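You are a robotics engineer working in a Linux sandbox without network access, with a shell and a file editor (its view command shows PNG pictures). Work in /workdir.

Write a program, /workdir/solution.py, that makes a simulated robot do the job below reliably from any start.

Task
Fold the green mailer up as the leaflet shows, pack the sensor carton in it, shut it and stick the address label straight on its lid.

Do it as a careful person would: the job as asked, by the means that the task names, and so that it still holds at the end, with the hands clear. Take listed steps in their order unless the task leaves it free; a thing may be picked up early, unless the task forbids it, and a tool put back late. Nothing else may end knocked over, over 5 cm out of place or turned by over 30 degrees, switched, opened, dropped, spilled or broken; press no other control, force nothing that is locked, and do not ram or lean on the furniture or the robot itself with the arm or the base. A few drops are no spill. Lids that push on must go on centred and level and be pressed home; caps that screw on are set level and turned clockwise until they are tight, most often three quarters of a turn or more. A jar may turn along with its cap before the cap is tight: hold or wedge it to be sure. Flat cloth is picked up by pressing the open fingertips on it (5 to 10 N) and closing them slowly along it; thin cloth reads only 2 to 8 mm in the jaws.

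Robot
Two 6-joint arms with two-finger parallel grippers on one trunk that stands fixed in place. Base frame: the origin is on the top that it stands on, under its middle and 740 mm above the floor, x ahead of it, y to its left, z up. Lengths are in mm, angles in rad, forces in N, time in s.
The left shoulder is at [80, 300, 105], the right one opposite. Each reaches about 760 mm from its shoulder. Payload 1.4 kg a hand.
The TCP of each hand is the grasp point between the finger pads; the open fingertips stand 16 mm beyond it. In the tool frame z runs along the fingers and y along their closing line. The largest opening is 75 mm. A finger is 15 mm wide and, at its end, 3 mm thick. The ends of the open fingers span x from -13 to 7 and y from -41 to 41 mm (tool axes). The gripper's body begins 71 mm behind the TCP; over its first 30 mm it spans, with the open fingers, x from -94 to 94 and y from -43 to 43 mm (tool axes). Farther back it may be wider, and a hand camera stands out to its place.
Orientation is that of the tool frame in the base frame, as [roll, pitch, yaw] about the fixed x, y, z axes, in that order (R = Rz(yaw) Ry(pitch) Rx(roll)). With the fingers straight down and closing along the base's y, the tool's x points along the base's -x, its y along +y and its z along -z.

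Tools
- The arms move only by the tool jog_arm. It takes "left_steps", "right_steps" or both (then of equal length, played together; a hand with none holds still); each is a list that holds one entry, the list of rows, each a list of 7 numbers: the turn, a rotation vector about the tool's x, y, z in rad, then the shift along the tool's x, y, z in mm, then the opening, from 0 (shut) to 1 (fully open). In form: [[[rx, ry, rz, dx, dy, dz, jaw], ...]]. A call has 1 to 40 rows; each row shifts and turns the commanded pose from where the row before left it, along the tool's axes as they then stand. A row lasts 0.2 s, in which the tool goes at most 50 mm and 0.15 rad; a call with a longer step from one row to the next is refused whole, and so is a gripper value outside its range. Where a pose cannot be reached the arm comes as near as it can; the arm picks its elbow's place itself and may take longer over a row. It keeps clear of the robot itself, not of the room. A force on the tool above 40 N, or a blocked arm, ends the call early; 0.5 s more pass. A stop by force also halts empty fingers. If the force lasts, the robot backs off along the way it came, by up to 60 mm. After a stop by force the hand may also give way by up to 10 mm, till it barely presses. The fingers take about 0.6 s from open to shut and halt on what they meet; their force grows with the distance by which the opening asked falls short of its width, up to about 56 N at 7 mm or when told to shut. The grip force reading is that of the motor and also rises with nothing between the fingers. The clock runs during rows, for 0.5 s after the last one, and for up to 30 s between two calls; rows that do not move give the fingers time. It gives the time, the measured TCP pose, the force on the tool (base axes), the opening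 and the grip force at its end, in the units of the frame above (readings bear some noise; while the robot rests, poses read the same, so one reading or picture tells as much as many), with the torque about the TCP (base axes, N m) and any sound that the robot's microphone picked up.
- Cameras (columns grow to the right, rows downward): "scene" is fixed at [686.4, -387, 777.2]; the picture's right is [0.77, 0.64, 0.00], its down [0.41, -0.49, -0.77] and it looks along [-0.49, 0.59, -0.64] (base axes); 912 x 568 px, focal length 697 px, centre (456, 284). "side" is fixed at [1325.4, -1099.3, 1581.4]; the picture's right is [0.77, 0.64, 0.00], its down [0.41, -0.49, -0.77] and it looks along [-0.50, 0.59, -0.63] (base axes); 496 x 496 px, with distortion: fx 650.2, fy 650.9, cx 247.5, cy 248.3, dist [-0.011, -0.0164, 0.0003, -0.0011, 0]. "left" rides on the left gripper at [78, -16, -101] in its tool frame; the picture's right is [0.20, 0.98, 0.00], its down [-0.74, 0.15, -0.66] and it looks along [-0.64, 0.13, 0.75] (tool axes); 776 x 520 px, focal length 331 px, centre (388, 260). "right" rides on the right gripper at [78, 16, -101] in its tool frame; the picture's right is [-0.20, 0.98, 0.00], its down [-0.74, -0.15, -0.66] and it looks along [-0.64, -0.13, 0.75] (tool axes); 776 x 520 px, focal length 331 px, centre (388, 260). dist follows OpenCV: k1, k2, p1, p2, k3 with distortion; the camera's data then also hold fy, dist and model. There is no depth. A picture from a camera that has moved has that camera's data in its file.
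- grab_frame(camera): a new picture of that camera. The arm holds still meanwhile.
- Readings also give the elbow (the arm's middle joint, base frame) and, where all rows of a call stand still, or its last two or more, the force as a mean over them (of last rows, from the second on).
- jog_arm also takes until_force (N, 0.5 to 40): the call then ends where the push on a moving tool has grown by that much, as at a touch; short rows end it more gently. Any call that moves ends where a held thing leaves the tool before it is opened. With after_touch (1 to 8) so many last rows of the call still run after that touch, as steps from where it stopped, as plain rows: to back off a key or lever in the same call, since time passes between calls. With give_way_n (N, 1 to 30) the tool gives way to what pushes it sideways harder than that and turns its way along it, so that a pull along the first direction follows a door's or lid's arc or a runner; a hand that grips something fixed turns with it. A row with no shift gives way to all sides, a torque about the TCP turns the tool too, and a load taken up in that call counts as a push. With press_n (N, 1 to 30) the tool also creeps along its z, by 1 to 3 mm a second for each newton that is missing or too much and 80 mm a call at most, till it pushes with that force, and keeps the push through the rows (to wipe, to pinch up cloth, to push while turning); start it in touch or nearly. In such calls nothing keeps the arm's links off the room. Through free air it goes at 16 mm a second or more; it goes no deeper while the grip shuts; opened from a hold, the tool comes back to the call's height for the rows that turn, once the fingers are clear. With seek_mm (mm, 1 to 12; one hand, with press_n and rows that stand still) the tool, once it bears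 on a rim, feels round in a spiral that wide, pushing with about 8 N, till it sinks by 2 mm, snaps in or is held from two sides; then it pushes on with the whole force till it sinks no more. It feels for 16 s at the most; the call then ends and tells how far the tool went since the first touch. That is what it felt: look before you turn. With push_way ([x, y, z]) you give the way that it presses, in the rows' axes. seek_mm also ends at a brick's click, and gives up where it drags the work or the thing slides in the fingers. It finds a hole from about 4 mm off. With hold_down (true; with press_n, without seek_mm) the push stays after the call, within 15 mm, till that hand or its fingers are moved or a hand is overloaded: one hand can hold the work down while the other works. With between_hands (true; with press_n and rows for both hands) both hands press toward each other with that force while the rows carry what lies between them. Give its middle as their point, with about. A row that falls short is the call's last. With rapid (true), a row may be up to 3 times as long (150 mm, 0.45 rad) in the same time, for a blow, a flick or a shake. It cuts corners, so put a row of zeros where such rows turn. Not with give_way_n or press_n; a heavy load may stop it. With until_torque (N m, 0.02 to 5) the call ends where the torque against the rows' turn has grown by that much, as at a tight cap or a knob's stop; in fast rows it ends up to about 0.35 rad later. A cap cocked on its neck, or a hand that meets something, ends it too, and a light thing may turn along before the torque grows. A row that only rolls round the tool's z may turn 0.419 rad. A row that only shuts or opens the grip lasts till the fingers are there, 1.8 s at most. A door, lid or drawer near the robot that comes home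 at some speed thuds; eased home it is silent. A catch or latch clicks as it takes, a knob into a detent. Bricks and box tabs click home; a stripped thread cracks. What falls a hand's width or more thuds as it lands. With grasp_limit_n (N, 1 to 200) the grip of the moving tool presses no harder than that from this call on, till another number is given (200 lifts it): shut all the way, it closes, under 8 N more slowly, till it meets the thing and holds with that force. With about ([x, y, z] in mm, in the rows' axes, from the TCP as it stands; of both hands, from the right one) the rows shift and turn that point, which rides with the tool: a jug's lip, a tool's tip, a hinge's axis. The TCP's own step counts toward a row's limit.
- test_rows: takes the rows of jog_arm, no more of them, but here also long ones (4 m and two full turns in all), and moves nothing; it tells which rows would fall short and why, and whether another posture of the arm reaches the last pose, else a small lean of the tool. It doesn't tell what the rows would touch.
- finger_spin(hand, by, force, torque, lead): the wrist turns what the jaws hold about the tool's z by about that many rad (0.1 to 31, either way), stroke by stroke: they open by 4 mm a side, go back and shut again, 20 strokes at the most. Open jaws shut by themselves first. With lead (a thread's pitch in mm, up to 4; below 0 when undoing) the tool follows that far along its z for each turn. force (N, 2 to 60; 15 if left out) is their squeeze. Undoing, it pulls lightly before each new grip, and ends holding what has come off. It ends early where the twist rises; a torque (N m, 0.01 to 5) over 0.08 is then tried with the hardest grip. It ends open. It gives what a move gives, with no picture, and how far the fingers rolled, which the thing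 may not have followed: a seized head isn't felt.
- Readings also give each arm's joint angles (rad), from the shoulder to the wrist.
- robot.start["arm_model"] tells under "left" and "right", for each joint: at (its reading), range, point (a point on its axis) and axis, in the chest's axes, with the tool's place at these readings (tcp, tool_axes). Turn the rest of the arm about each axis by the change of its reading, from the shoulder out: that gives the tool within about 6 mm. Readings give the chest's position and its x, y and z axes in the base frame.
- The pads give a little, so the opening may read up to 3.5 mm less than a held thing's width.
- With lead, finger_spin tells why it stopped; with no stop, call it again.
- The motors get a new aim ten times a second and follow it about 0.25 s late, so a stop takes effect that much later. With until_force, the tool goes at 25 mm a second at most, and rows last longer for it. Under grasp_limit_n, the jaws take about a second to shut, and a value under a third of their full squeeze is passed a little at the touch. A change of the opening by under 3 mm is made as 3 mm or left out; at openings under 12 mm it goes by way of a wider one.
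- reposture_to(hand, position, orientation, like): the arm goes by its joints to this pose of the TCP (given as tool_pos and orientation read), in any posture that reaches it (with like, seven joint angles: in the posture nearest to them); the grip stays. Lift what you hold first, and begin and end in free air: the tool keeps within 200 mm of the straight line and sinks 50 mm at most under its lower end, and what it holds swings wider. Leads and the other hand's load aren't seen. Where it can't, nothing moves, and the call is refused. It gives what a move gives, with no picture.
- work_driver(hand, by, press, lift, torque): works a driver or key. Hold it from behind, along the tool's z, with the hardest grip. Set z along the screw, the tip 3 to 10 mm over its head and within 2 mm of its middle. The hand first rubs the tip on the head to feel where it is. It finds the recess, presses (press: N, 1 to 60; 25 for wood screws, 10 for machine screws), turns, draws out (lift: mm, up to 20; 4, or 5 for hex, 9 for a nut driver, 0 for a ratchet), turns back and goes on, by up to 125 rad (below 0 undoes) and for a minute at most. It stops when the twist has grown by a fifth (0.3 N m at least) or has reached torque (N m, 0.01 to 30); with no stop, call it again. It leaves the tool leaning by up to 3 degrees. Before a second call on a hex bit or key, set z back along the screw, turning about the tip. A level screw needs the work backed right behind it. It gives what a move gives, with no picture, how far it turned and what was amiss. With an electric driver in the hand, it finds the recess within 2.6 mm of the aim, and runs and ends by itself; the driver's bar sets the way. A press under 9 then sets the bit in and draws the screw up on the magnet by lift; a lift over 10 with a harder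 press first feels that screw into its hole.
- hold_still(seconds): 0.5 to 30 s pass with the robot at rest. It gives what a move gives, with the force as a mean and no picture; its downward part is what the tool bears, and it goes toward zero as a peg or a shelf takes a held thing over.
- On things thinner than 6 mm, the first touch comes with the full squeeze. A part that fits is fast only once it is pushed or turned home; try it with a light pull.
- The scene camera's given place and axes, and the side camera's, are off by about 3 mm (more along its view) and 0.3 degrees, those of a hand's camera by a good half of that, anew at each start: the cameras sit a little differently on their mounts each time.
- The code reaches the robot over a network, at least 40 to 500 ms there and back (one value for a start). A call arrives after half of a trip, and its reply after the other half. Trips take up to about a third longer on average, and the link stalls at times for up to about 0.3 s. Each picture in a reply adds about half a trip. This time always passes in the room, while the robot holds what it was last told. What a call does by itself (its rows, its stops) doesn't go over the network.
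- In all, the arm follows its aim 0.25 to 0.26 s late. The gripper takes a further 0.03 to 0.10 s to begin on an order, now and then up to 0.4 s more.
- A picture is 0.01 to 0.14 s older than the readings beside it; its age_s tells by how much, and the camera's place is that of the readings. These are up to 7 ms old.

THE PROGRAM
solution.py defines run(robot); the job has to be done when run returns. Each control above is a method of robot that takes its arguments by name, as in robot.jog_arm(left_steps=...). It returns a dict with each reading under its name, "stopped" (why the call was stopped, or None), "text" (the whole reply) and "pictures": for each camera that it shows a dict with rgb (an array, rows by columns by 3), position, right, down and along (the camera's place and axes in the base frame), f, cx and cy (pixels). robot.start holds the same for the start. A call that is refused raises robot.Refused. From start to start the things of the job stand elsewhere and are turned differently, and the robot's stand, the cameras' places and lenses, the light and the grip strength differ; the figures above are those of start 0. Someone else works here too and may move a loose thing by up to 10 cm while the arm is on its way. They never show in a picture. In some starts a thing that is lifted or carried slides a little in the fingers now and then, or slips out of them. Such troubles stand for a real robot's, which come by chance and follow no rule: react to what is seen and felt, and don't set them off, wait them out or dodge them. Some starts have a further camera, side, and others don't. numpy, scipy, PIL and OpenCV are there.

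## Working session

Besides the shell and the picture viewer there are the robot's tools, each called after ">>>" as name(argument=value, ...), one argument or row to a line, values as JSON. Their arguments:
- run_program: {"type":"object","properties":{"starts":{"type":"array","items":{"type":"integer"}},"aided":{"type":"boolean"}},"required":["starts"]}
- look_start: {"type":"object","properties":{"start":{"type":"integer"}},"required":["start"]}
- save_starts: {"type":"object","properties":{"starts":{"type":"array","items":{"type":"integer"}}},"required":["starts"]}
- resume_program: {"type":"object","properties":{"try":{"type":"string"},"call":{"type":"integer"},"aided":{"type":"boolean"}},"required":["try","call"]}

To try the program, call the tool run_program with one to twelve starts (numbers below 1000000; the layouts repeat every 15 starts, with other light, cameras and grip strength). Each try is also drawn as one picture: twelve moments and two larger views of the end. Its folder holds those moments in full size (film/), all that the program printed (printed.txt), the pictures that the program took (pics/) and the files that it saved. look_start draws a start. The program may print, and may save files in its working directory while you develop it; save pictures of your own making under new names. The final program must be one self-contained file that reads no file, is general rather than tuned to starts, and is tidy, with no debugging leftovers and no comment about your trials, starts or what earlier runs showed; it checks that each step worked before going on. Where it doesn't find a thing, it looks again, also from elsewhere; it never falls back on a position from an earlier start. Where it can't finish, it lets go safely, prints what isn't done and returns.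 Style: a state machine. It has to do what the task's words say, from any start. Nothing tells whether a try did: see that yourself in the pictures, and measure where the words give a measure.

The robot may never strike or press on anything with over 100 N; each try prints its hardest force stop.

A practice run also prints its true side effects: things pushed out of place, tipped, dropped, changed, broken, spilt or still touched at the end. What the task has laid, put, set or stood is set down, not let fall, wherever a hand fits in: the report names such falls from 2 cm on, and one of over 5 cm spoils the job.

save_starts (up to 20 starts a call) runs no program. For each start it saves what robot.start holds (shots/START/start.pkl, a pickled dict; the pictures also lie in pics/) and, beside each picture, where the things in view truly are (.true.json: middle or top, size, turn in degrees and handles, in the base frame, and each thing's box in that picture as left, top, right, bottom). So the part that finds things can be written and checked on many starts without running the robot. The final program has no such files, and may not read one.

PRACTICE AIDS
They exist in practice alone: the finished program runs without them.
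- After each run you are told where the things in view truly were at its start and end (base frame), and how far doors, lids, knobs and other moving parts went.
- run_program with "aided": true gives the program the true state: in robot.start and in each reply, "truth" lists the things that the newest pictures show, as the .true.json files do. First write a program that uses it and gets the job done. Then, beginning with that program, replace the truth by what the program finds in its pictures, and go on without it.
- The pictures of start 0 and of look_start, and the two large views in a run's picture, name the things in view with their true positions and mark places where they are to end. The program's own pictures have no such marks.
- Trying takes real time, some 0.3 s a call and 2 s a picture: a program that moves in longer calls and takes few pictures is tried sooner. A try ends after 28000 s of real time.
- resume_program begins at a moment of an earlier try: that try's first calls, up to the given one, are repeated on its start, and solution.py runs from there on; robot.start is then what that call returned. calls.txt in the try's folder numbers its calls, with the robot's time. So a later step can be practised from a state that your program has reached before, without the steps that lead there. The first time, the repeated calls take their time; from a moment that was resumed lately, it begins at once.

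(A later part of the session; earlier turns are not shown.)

```bash
cd /workdir/runs; for r in 030_start1 031_start1 032_start1 050_start1 051_start1 052_start1; do echo "== $r"; cut -c1-150 $r/printed.txt | grep -v "^  tuck [0-9]" | head -32; done; sed -n '/raising = \[self.posed/,/self.trace("dragged/p' ../src/d_fold.py
```

```text
== 030_start1
   look 0 l [119 123] err [ 0.9 -0.6 -0.1] o-+5 [w-=2]
  roll up a side ((27,10,13,-1),35) l [  26.  -225.5   30.3] F[ 2.  1. -1.] gap 13.9/0 FR=89 fe+=68 fe-=82 o-=21 BA=82 be+=82 be-=82 | [ 331.  -50. -1
  rolled l [ 24.5 -79.6  25.8] F[ 1. -2.  3.] gap 24.2/1 FR=89 fe+=68 fe-=89 o-=89 t-=74 i-=85 BA=82 be+=82 be-=89 | [ 331.  -50. -180.] 0 c227
  shut l [ 25.2 -86.   25.2] F[ 0. -1.  4.] gap 8.4/59 FR=88 fe+=68 fe-=90 o-=90 t-=72 i-=109 BA=82 be+=82 be-=90 | [ 332.  -49. -180.] 0 c228
  down l [ 24.6 -87.1  24.3] F[-1.  0. 10.] gap 9.0/21 FR=88 fe+=68 fe-=90 o-=90 t-=72 i-=108 BA=83 be+=82 be-=90 | [ 332.  -49. -180.] 0 c230
  down l [ 25.5 -86.4  23.8] F[-1.  1. 18.] gap 9.0/20 FR=88 fe+=68 fe-=90 o-=90 t-=72 i-=108 BA=83 be+=82 be-=90 | [ 332.  -49. -180.] 0 c231
  down l [ 25.  -86.9  21. ] F[-1.  1. 23.] gap 9.0/19 FR=88 fe+=68 fe-=90 o-=90 t-=73 i-=107 BA=83 be+=82 be-=90 | [ 332.  -49. -180.] 0 c232
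  TEXT 233 None ['heard: click, click']
  down l [ 26.2 -87.    8.1] F[-1.  2. 23.] gap 9.3/20 FR=88 fe+=68 fe-=90 o-=90 t-=80 i-=101 BA=84 be+=82 be-=90 | [ 332.  -49. -180.] 0 c233
   look 1 sl [ 33 113] err [-3.7 -3.5 -2.1] BA-6 [w-=2]
clicks 2
  left FR=89 fe+=68 fe-=90 o-=90 t-=79 i-=100 BA=88 be+=82 be-=90 | [ 332.  -49. -180.] 0 c237
CHECKPOINT left 238
  released FR=89 fe+=68 fe-=90 o-=90 t-=79 i-=100 BA=88 be+=82 be-=90 | [ 332.  -49. -180.] 0 c240
   look 3 s [ 0 73] err [-3.7 -3.5 -2.1] BA-6 [w-=2]
   ADOPT
   look 5 r [80 86] err [0.1 0.2 0.2] [w-=2]
  tip the mailer (((88.5,55),0,-1),) r [61.1 56.8 69.6] F[-1. -0. -0.] gap 17.4/0 FR=89 fe+=68 fe-=90 o-=90 t-=79 i-=100 BA=88 be+=82 be-=90 | [ 332. 
  around r [58.2 53.6 34.6] F[-0. -0.  0.] gap 17.4/0 FR=89 fe+=68 fe-=90 o-=90 t-=79 i-=100 BA=88 be+=82 be-=90 | [ 332.  -49. -180.] 0 c245
  gripped r [58.1 54.  34.2] F[ 0. -0.  1.] gap 2.5/59 FR=89 fe+=68 fe-=90 o-=90 t-=79 i-=100 BA=88 be+=82 be-=90 | [ 330.  -49. -180.] 0 c246
  tipped r [52.9 96.6 49.7] F[ 0. -3.  7.] gap 2.5/60 FR=86 fe+=83 fe-=90 o+=51 o-=90 t-=79 i-=100 BA=88 be+=85 be-=90 | [ 338.  -85. -179.] 51 c247
  down r [54.9 56.9 34.8] F[ 0. -0.  2.] gap 2.5/59 FR=87 fe+=84 fe-=90 o+=26 o-=90 t-=79 i-=100 BA=88 be+=82 be-=90 | [ 334.  -52. -180.] 0 c249
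   look 6 sr [  0 204] err [-1.9  3.2  0.2] FR-2 fe+-16 [w-=2]
   ADOPT
  tip FR=87 fe+=84 fe-=90 o+=26 o-=90 t-=79 i-=100 BA=88 be+=82 be-=90 | [ 334.  -52. -180.] 0 c254
CHECKPOINT tip 254
   look 10 l [65 87] err [-0.4  0.2  0.4] [w-=2]
  take the mailer (((97.5,-38),-44,1),) l [ 55.2 -39.9  75.3] F[-1.  1. -0.] gap 17.1/0 FR=87 fe+=84 fe-=90 o+=26 o-=90 t-=79 i-=100 BA=88 be+=82 be-=
  around l [ 55.8 -38.8  45.5] F[ 0. -1. -1.] gap 17.1/0 FR=87 fe+=84 fe-=90 o+=26 o-=90 t-=79 i-=100 BA=88 be+=82 be-=90 | [ 334.  -52. -180.] 0 c258
  gripped l [ 54.8 -38.3  45.2] F[-0.  1.  0.] gap 2.5/59 FR=88 fe+=84 fe-=90 o+=26 o-=90 t-=79 i-=101 BA=88 be+=82 be-=90 | [ 336.  -52. -180.] 0 c25
  holds l [ 58.5 -43.5  41.3] F[-0. -0. 17.] gap 2.5/59 FR=88 fe+=84 fe-=90 o+=26 o-=90 t-=79 i-=101 BA=88 be+=82 be-=90 | [332.  51. 179.] 0 c262
   look 11 s [ 0 32] err [ 0. -1.  1.] [w-=2]
== 031_start1
   look 0 sl [47 91] err [-0.5  0.5  0.6] [w-=2]
  centred FR=89 fe+=90 fe-=90 o+=90 o-=90 t+=80 t-=78 i+=99 i-=101 BA=89 be+=90 be-=90 | [ 331.    5. -180.] 0 c281
   look 2 r [0 0] err [-0.5  0.5  0.6] [w-=2]
  pack the carton (0,1,90,10,0) r [195.8 119.1  75. ] F[-0.  0.  1.] gap 74.7/0 FR=89 fe+=90 fe-=90 o+=90 o-=90 t+=80 t-=78 i+=99 i-=101 BA=89 be+=90 
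  gripped r [192.6 119.3  31.8] F[-2. -2. 10.] gap 0.0/14 FR=89 fe+=90 fe-=90 o+=90 o-=90 t+=80 t-=78 i+=99 i-=101 BA=89 be+=90 be-=90 | [ 331.    5. 
  over r [18.5  1.4 98.7] F[-1. -2. -1.] gap 0.0/14 FR=89 fe+=90 fe-=90 o+=90 o-=90 t+=80 t-=78 i+=99 i-=101 BA=89 be+=90 be-=90 | [ 331.    5. -180.]
  down r [ 6.3  0.  29.2] F[-0.  1. -0.] gap 0.0/14 FR=89 fe+=90 fe-=90 o+=90 o-=90 t+=80 t-=78 i+=99 i-=101 BA=89 be+=90 be-=90 | [ 331.    5. -180.]
   look 4 sr [ 0 24] err [2.5 0.5 0.6] [w-=2]
  packed FR=89 fe+=90 fe-=90 o+=90 o-=90 t+=80 t-=78 i+=99 i-=101 BA=89 be+=90 be-=90 | [ 328.    5. -180.] 0 c293
{'name': 'sensor carton', 'centre': [140.0, -106.0, 16.0], 'size': [115.0, 56.0, 32.0], 'yaw': 91.0, 'tilt': 0, 'foot_top_z': [0.0, 32.0]}
   look 6 s [ 0 38] err [2.5 0.5 0.6] [w-=2]
CHECKPOINT packed 295
  wings {'left':('left',((-190,-110),-45,-1),35),'right':('right',((-190,110), l [  25.4 -401.8  144.3] F[-0.  1. -1.] gap 0.0/45 FR=89 fe+=90 fe-=90 
   look 7 l [55 57] err [-1.9 -1.3 -0.1] [w-=2]
   look 8 r [70 73] err [-1.1 -0.9  0.1] [w-=2]
  gripped l [ -58.8 -110.5  133.1] F[-2.  1.  0.] gap 1.9/59 FR=89 fe+=90 fe-=90 o+=90 o-=90 t+=80 t-=78 i+=99 i-=101 BA=89 be+=90 be-=90 | [327.   6.
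  gripped r [-57.1 110.9 131.8] F[ 2. -1. -1.] gap 1.9/59 FR=89 fe+=90 fe-=90 o+=90 o-=90 t+=80 t-=78 i+=99 i-=101 BA=89 be+=90 be-=90 | [327.   6. 17
  TEXT 302 stopped in row 15 (left hand): the arm was blocked (arm near the other arm); the commanded pose is now the measured one ['left hand out of 
  square l [-28.8 -84.  134.4] F[-1. -0.  1.] gap 1.9/59 FR=89 fe+=90 fe-=90 o+=90 o-=90 t+=80 t-=78 i+=99 i-=101 BA=89 be+=90 be-=90 | [ 329.    3. -
  TEXT 305 None ['left hand out of reach, approached as far as the arm can: row 2 (row 2: the arm would meet the other arm; short by 5.0 mm and 0.052 
  lowered l [-25.5 -80.9 133.4] F[-0.  1. -1.] gap 1.9/58 FR=89 fe+=90 fe-=90 o+=90 o-=90 t+=80 t-=78 i+=99 i-=101 BA=89 be+=90 be-=90 LI=3 | [330.   
  TEXT 308 None ['stops so far: 1']
  TEXT 309 None ['stops so far: 1']
  TEXT 310 None ['stops so far: 1']
   look 13 slr [  0 102] err [42.9 -2.9  2.1] LI+35 [w+=88] [w-=88]
   ADOPT
  wings FR=89 fe+=90 fe-=90 o+=90 o-=90 t+=80 t-=78 i+=99 i-=101 BA=89 be+=90 be-=90 | [284.   8. 178.] 4 c316
CHECKPOINT wings 316
  TEXT 317 None ['right hand out of reach, approached as far as the arm can: row 11 (row 11: joint 4 at its end (1 is at the shoulder); short by 7.0 m
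  TEXT 318 None ['left hand out of reach, approached as far as the arm can: row 5 (row 5: joint 4 at its end (1 is at the shoulder); short by 23.0 mm 
   look 19 l [ 0 33] err [  9. 234. -27.] [w+=88] [w-=88]
   ADOPT
== 032_start1
   look 0 sl [50 90] err [-0.8  1.  -0.5] [w-=3]
  centred  | [ 331.    4. -179.] 0 c281
   look 2 r [31 33] err [-0.8  1.  -0.4] [w-=2]
  pack the carton (0,-1,-90,10,0) r [196.5 118.8  76. ] F[-0. -0.  1.] gap 74.7/0  | [ 331.    4. -179.] 0 c284
  gripped r [196.6 119.2  19.4] F[ 1.  1. -0.] gap 55.2/17  | [ 331.    4. -179.] 0 c288
  over r [20.3  0.1 97.1] F[-0. -1. -1.] gap 54.9/17  | [ 331.    4. -179.] 0 c289
  down r [ 6.9 -2.  27.1] F[-1. -0. -1.] gap 54.9/17  | [ 331.    4. -179.] 0 c291
   look 4 sr [ 0 25] err [ 2.2 -0.  -0.4] [w-=2]
  packed  | [ 328.    5. -179.] 0 c294
{'name': 'sensor carton', 'centre': [323.0, 9.0, 19.0], 'size': [115.0, 56.0, 32.0], 'yaw': 91.0, 'tilt': 0, 'foot_top_z': [3.0, 35.0]}
   look 6 s [ 0 39] err [ 2.2 -0.  -0.4] [w-=2]
CHECKPOINT packed 296
  wings {'left':('left',((-188,-110),-50,-1),35),'right':('right',((-188,110), l [  24.6 -402.4  144.4] F[ 0. -1.  0.] gap 0.0/46  | [ 328.    5. -179
   look 7 l [49 53] err [-2.4 -2.  -0.1] [w-=2]
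   look 8 r [73 78] err [-1.6 -0.6 -0. ] [w-=2]
  step 2 l [ -58.6 -109.5  131.2] F[1. 0. 0.] gap 23.9/0  | [ 328.    5. -179.] 0 c301
   r [-57.4 109.9 134.7] F[0. 1. 0.] gap 23.9/0  | [ 328.    5. -179.] 0 c301
  step 3 l [ -58.5 -109.4  131.2] F[-1.  1.  2.] gap 1.9/59  | [ 327.    6. -180.] 0 c302
   r [-57.5 109.6 133.9] F[ 1. -0.  1.] gap 1.9/59  | [ 327.    6. -180.] 0 c302
  step 7 l [-29.3 -88.2 132.2] F[ 0.  2. -0.] gap 1.9/59  | [327.   6. 179.] 0 c303
   r [-25.9  87.7 134.9] F[ 1. -1.  0.] gap 1.9/59  | [327.   6. 179.] 0 c303
  step 9 l [-24.7 -58.3 133.6] F[ 0.  3. -0.] gap 20.1/1  | [ 325.    7. -180.] 0 c304
   r [-23.4  60.4 134.6] F[ 1. -1. -0.] gap 20.1/1  | [ 325.    7. -180.] 0 c304
  square l [-24.5 -62.2 135.8] F[-0.  0.  0.] gap 20.1/1  | [325.  10. 179.] 0 c308
   r [-22.7  61.7 135. ] F[ 1. -1.  0.] gap 20.1/1  | [325.  10. 179.] 0 c308
  step 12 l [ 16.2 -44.5 104.9] F[ 0. -0.  1.] gap 20.1/0  | [318.  44. 175.] 0 c311
   r [ 19.5  46.6 104.5] F[0. 0. 0.] gap 20.1/0  | [318.  44. 175.] 0 c311
  step 13 l [ 11.6 -70.4 100.8] F[ 0. -0.  1.] gap 20.1/0  | [318.  44. 175.] 0 c315
   r [ 15.1  72.1 101.1] F[-0. -2. -1.] gap 20.1/0  | [318.  44. 175.] 0 c315
  step 14 l [ 47.7 -83.6 108.5] F[ 0.  0. -1.] gap 20.1/0  | [318.  44. 175.] 0 c316
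   r [ 50.   83.2 112.3] F[-0.  1. -0.] gap 20.1/0  | [318.  44. 175.] 0 c316
   look 13 slr [  0 258] err [  8.4 -39.6   6. ] LI+34 [w+=88] [w-=88]
== 050_start1
  wings ('left',30,14)  | [ 328.    5. -179.] 0 c296
   look 0 l [35 43] err [-1.3 -1.7  0.1]
   look 1 r [69 75] err [-1.3  0.5  0. ]
  together l [ -59.1 -107.7  132.3] F[0. 1. 0.] gap 23.9/0  | [ 328.    5. -179.] 0 c302
   r [-59.  107.9 134.5] F[1. 1. 0.] gap 23.9/0  | [ 328.    5. -179.] 0 c302
  together l [ -58.9 -108.   132.3] F[0. 1. 2.] gap 1.9/59 w-=3 | [ 327.    5. -180.] 0 c303
   r [-58.6 108.  133.8] F[ 1. -1.  1.] gap 1.9/59 w-=3 | [ 327.    5. -180.] 0 c303
  together l [-58.5 -65.  135.8] F[-0. -1. -0.] gap 1.9/58 w-=132 | [337.  23. 167.] 0 c304
   r [-39.9 101.1 133.8] F[2. 1. 1.] gap 1.9/59 w-=132 | [337.  23. 167.] 0 c304
  together l [ -40.5 -105.2  132.4] F[ 0.  0. -0.] gap 1.9/59 w-=80 w+=82 | [334.  28. 177.] 0 c307
   r [-31.8  62.2 134.6] F[-1. -2. -0.] gap 1.9/59 w-=80 w+=82 | [334.  28. 177.] 0 c307
  together l [ -40.7 -105.7  132.4] F[-0. -0. -0.] gap 1.9/58 w-=80 w+=46 | [335.  27. 177.] 0 c309
   r [-41.   80.  134.5] F[1. 1. 1.] gap 1.9/60 w-=80 w+=46 | [335.  27. 177.] 0 c309
   look 3 sl [152 164] err [-0.4  2.6  0.3]
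CHECKPOINT wings 312
  leans r [ -2.1  99.6 113.2] F[-2. -1. 11.] gap 1.9/59 LI=27 w-=79 w+=48 | [334.  28. 178.] 0 c313
   look 5 sl [108 126] err [0.9 0.6 0.8] t+-14 t--8 i++15 i-+8 w--2
   ADOPT
CHECKPOINT leans 317
   look 9 l [ 0 19] err [0.4 1.4 0.3]
  fold the tuck flap (-1,32,47,-1) l [-42.8 -33.  202.8] F[ 1. -0.  1.] gap 56.1/0 LI=27 w-=80 w+=48 | [334.  28. 178.] 0 c321
  pinched l [ -9.6 -35.  134.2] F[0. 1. 4.] gap 21.1/2 LI=28 w-=82 w+=47 TU=144 | [336.  28. 177.] 0 c336
CHECKPOINT tuck 336
  together l [ -9.6 -34.7 134.1] F[-1.  1.  2.] gap 21.1/2 LI=28 w-=81 w+=46 TU=144 | [336.  28. 178.] 0 c337
   r [ -3.2 101.2 114.6] F[-2. -1.  3.] gap 1.9/59 LI=28 w-=81 w+=46 TU=144 | [336.  28. 178.] 0 c337
  together l [-28.5 -34.9 142.7] F[-1.  0.  2.] gap 21.1/2 LI=15 w-=77 w+=50 TU=145 | [337.  27. 178.] 0 c338
   r [-18.   99.6 125.3] F[ 0. -1.  1.] gap 1.9/59 LI=15 w-=77 w+=50 TU=145 | [337.  27. 178.] 0 c338
  together l [-28.7 -34.4 142.8] F[-1. -0.  0.] gap 21.1/3 LI=15 w-=77 w+=70 TU=145 | [337.  28. 178.] 0 c339
   r [-12.9  90.6 124.6] F[ 0. -1.  1.] gap 1.9/59 LI=15 w-=77 w+=70 TU=145 | [337.  28. 178.] 0 c339
  together l [-29.2 -34.4 142.8] F[-1. -0.  1.] gap 21.1/3 LI=15 w-=77 w+=90 TU=145 | [337.  28. 178.] 0 c340
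   r [-10.5  80.2 124.8] F[1. 1. 0.] gap 1.9/59 LI=15 w-=77 w+=90 TU=145 | [337.  28. 178.] 0 c340
  together l [-16.  -34.2 135.5] F[0. 0. 4.] gap 21.1/3 LI=24 w-=77 w+=90 TU=146 | [337.  28. 177.] 0 c341
== 051_start1
  together l [ -9.9 -34.7 134.1] F[-0.  1.  4.] gap 21.1/2 LI=28 w-=81 w+=46 TU=144 | [336.  28. 178.] 0 c337
   r [ -3.2 101.2 114.7] F[-3. -1.  5.] gap 1.9/59 LI=28 w-=81 w+=46 TU=144 | [336.  28. 178.] 0 c337
  together l [-11.7 -34.4 134.8] F[-0. -0.  2.] gap 21.1/3 LI=28 w-=81 w+=59 TU=144 | [337.  28. 177.] 0 c338
   r [  0.1  95.4 114.3] F[-1. -1.  6.] gap 2.2/59 LI=28 w-=81 w+=59 TU=144 | [337.  28. 177.] 0 c338
  together l [-15.8 -33.6 136.2] F[1. 1. 2.] gap 21.1/3 LI=28 w-=80 w+=73 TU=144 | [340.  28. 175.] 1 c339
   r [  2.8  89.2 114.7] F[-1. -2.  5.] gap 2.2/60 LI=28 w-=80 w+=73 TU=144 | [340.  28. 175.] 1 c339
  together l [-15.  -34.1 135.1] F[ 1. -0.  3.] gap 21.1/3 LI=28 w-=80 w+=90 TU=144 | [339.  29. 176.] 0 c340
   r [  2.9  79.6 112.7] F[ 2. -1.  2.] gap 1.9/59 LI=28 w-=80 w+=90 TU=144 | [339.  29. 176.] 0 c340
  together l [-11.9 -34.8 132.8] F[1. 0. 4.] gap 21.1/2 LI=28 w-=82 w+=90 TU=145 | [339.  28. 176.] 0 c341
   r [  5.5  79.  111.3] F[1. 0. 2.] gap 1.9/59 LI=28 w-=82 w+=90 TU=145 | [339.  28. 176.] 0 c341
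  together l [ -9.2 -35.3 129.6] F[-0. -0.  7.] gap 21.1/2 LI=30 w-=82 w+=88 TU=145 | [339.  28. 176.] 0 c342
   r [  7.4  80.2 108.5] F[-1. -0.  4.] gap 1.9/59 LI=30 w-=82 w+=88 TU=145 | [339.  28. 176.] 0 c342
  together l [ -5.5 -35.3 126. ] F[0. 0. 6.] gap 21.1/2 LI=33 w-=83 w+=88 TU=147 | [339.  28. 176.] 0 c343
   r [ 10.7  79.9 106.9] F[2. 0. 4.] gap 2.2/59 LI=33 w-=83 w+=88 TU=147 | [339.  28. 176.] 0 c343
  together l [ -4.4 -35.5 125. ] F[ 0. -0.  5.] gap 21.1/3 LI=33 w-=85 w+=85 TU=147 | [338.  29. 176.] 0 c345
   r [ 62.7  78.9 102.3] F[-0.  0. -0.] gap 16.1/0 LI=33 w-=85 w+=85 TU=147 | [338.  29. 176.] 0 c345
  shut l [  6.8 -35.9 111.4] F[ 0. -0.  5.] gap 21.1/3 LI=45 w-=88 w+=88 TU=148 | [338.  29. 176.] 0 c346
  shut l [ 16.7 -36.2  96.2] F[ 2. -0.  3.] gap 22.6/4 LI=57 w-=88 w+=88 TU=146 | [338.  29. 176.] 0 c348
  shut l [ 24.1 -36.9  82.8] F[ 1. -0.  2.] gap 29.4/4 LI=66 w-=88 w+=88 TU=135 | [337.  29. 176.] 0 c350
  shut l [ 28.2 -37.3  76.6] F[ 2. -0.  2.] gap 36.9/3 LI=69 w-=88 w+=88 TU=124 | [337.  30. 176.] 0 c352
  shut l [ 36.9 -38.5  76.1] F[0. 1. 4.] gap 53.9/1 LI=67 w-=88 w+=88 TU=108 | [330.  33. 179.] 0 c354
  shut l [ 38.6 -37.   74.5] F[-0.  3.  7.] gap 61.4/0 LI=66 w-=88 w+=88 TU=107 | [ 325.   33. -179.] 0 c356
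  shut l [ 38.7 -37.8  68.8] F[ 0.  1. 12.] gap 63.5/0 LI=71 w-=88 w+=88 TU=108 | [ 324.   34. -179.] 0 c358
  off l [ 53.3 -36.1 101.1] F[-1.  1. -1.] gap 66.7/0 LI=70 w-=88 w+=88 TU=102 | [ 308.   42. -175.] 0 c361
   look 8 slr [ 0 84] err [ 26.4 -12.6  -6.7] t--8 i-+8 LI+18 TU-10
   ADOPT
  end LI=70 w-=88 w+=88 TU=103 | [ 308.   42. -175.] 0 c368
CHECKPOINT shut 368
== 052_start1
   look 0 s [ 0 18] err [0. 0. 0.]
  up l [ 38.5 -29.2 135.1] F[ 1.  0. -1.] gap 66.7/0 LI=70 w-=88 w+=88 TU=103 | [ 308.   42. -175.] 0 c370
   look 1 l [52 57] err [1.3 0.8 0.4]
  press the lid home (0,70,-180) l [ 18.5  -4.2 120.7] F[1. 0. 0.] gap 0.0/42 LI=69 w-=88 w+=88 TU=103 | [ 308.   42. -175.] 0 c374
  down l [31.1 -7.9 61.4] F[ 1. -1.  8.] gap 0.0/43 LI=91 w-=89 w+=89 TU=89 | [ 308.   42. -175.] 0 c375
  pressed l [31.2 -8.8 60.2] F[-1.  2. 16.] gap 0.0/42 LI=91 w-=89 w+=89 TU=89 | [ 308.   42. -175.] 0 c376
  off l [33.3 -4.7 93.9] F[ 0.  1. -0.] gap 0.0/42 LI=91 w-=89 w+=89 TU=89 | [ 307.   42. -175.] 0 c378
   look 2 sl [31 54] err [ 1.  -0.3  0.4] LI-3 TU+3
  end LI=91 w-=89 w+=89 TU=89 | [ 307.   42. -175.] 0 c382
  end LI=91 w-=89 w+=89 TU=89 | [ 307.   42. -175.] 0 c384
CHECKPOINT shut 384
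        raising = [self.posed({"front": angle}) for angle in np.linspace(steep, upright, 4)[1:]]
        self.move(hand, [self.grip_step("front", grip, frames, force=-Z) for frames in raising + stages[1:end + 1]], 16)
        self.trim(hand, self.grip_step("front", grip, stages[end]), np.eye(3)[:2], 1)
        self.trace("dragged %d of %d" % (end, len(way) - 1), hand)
```

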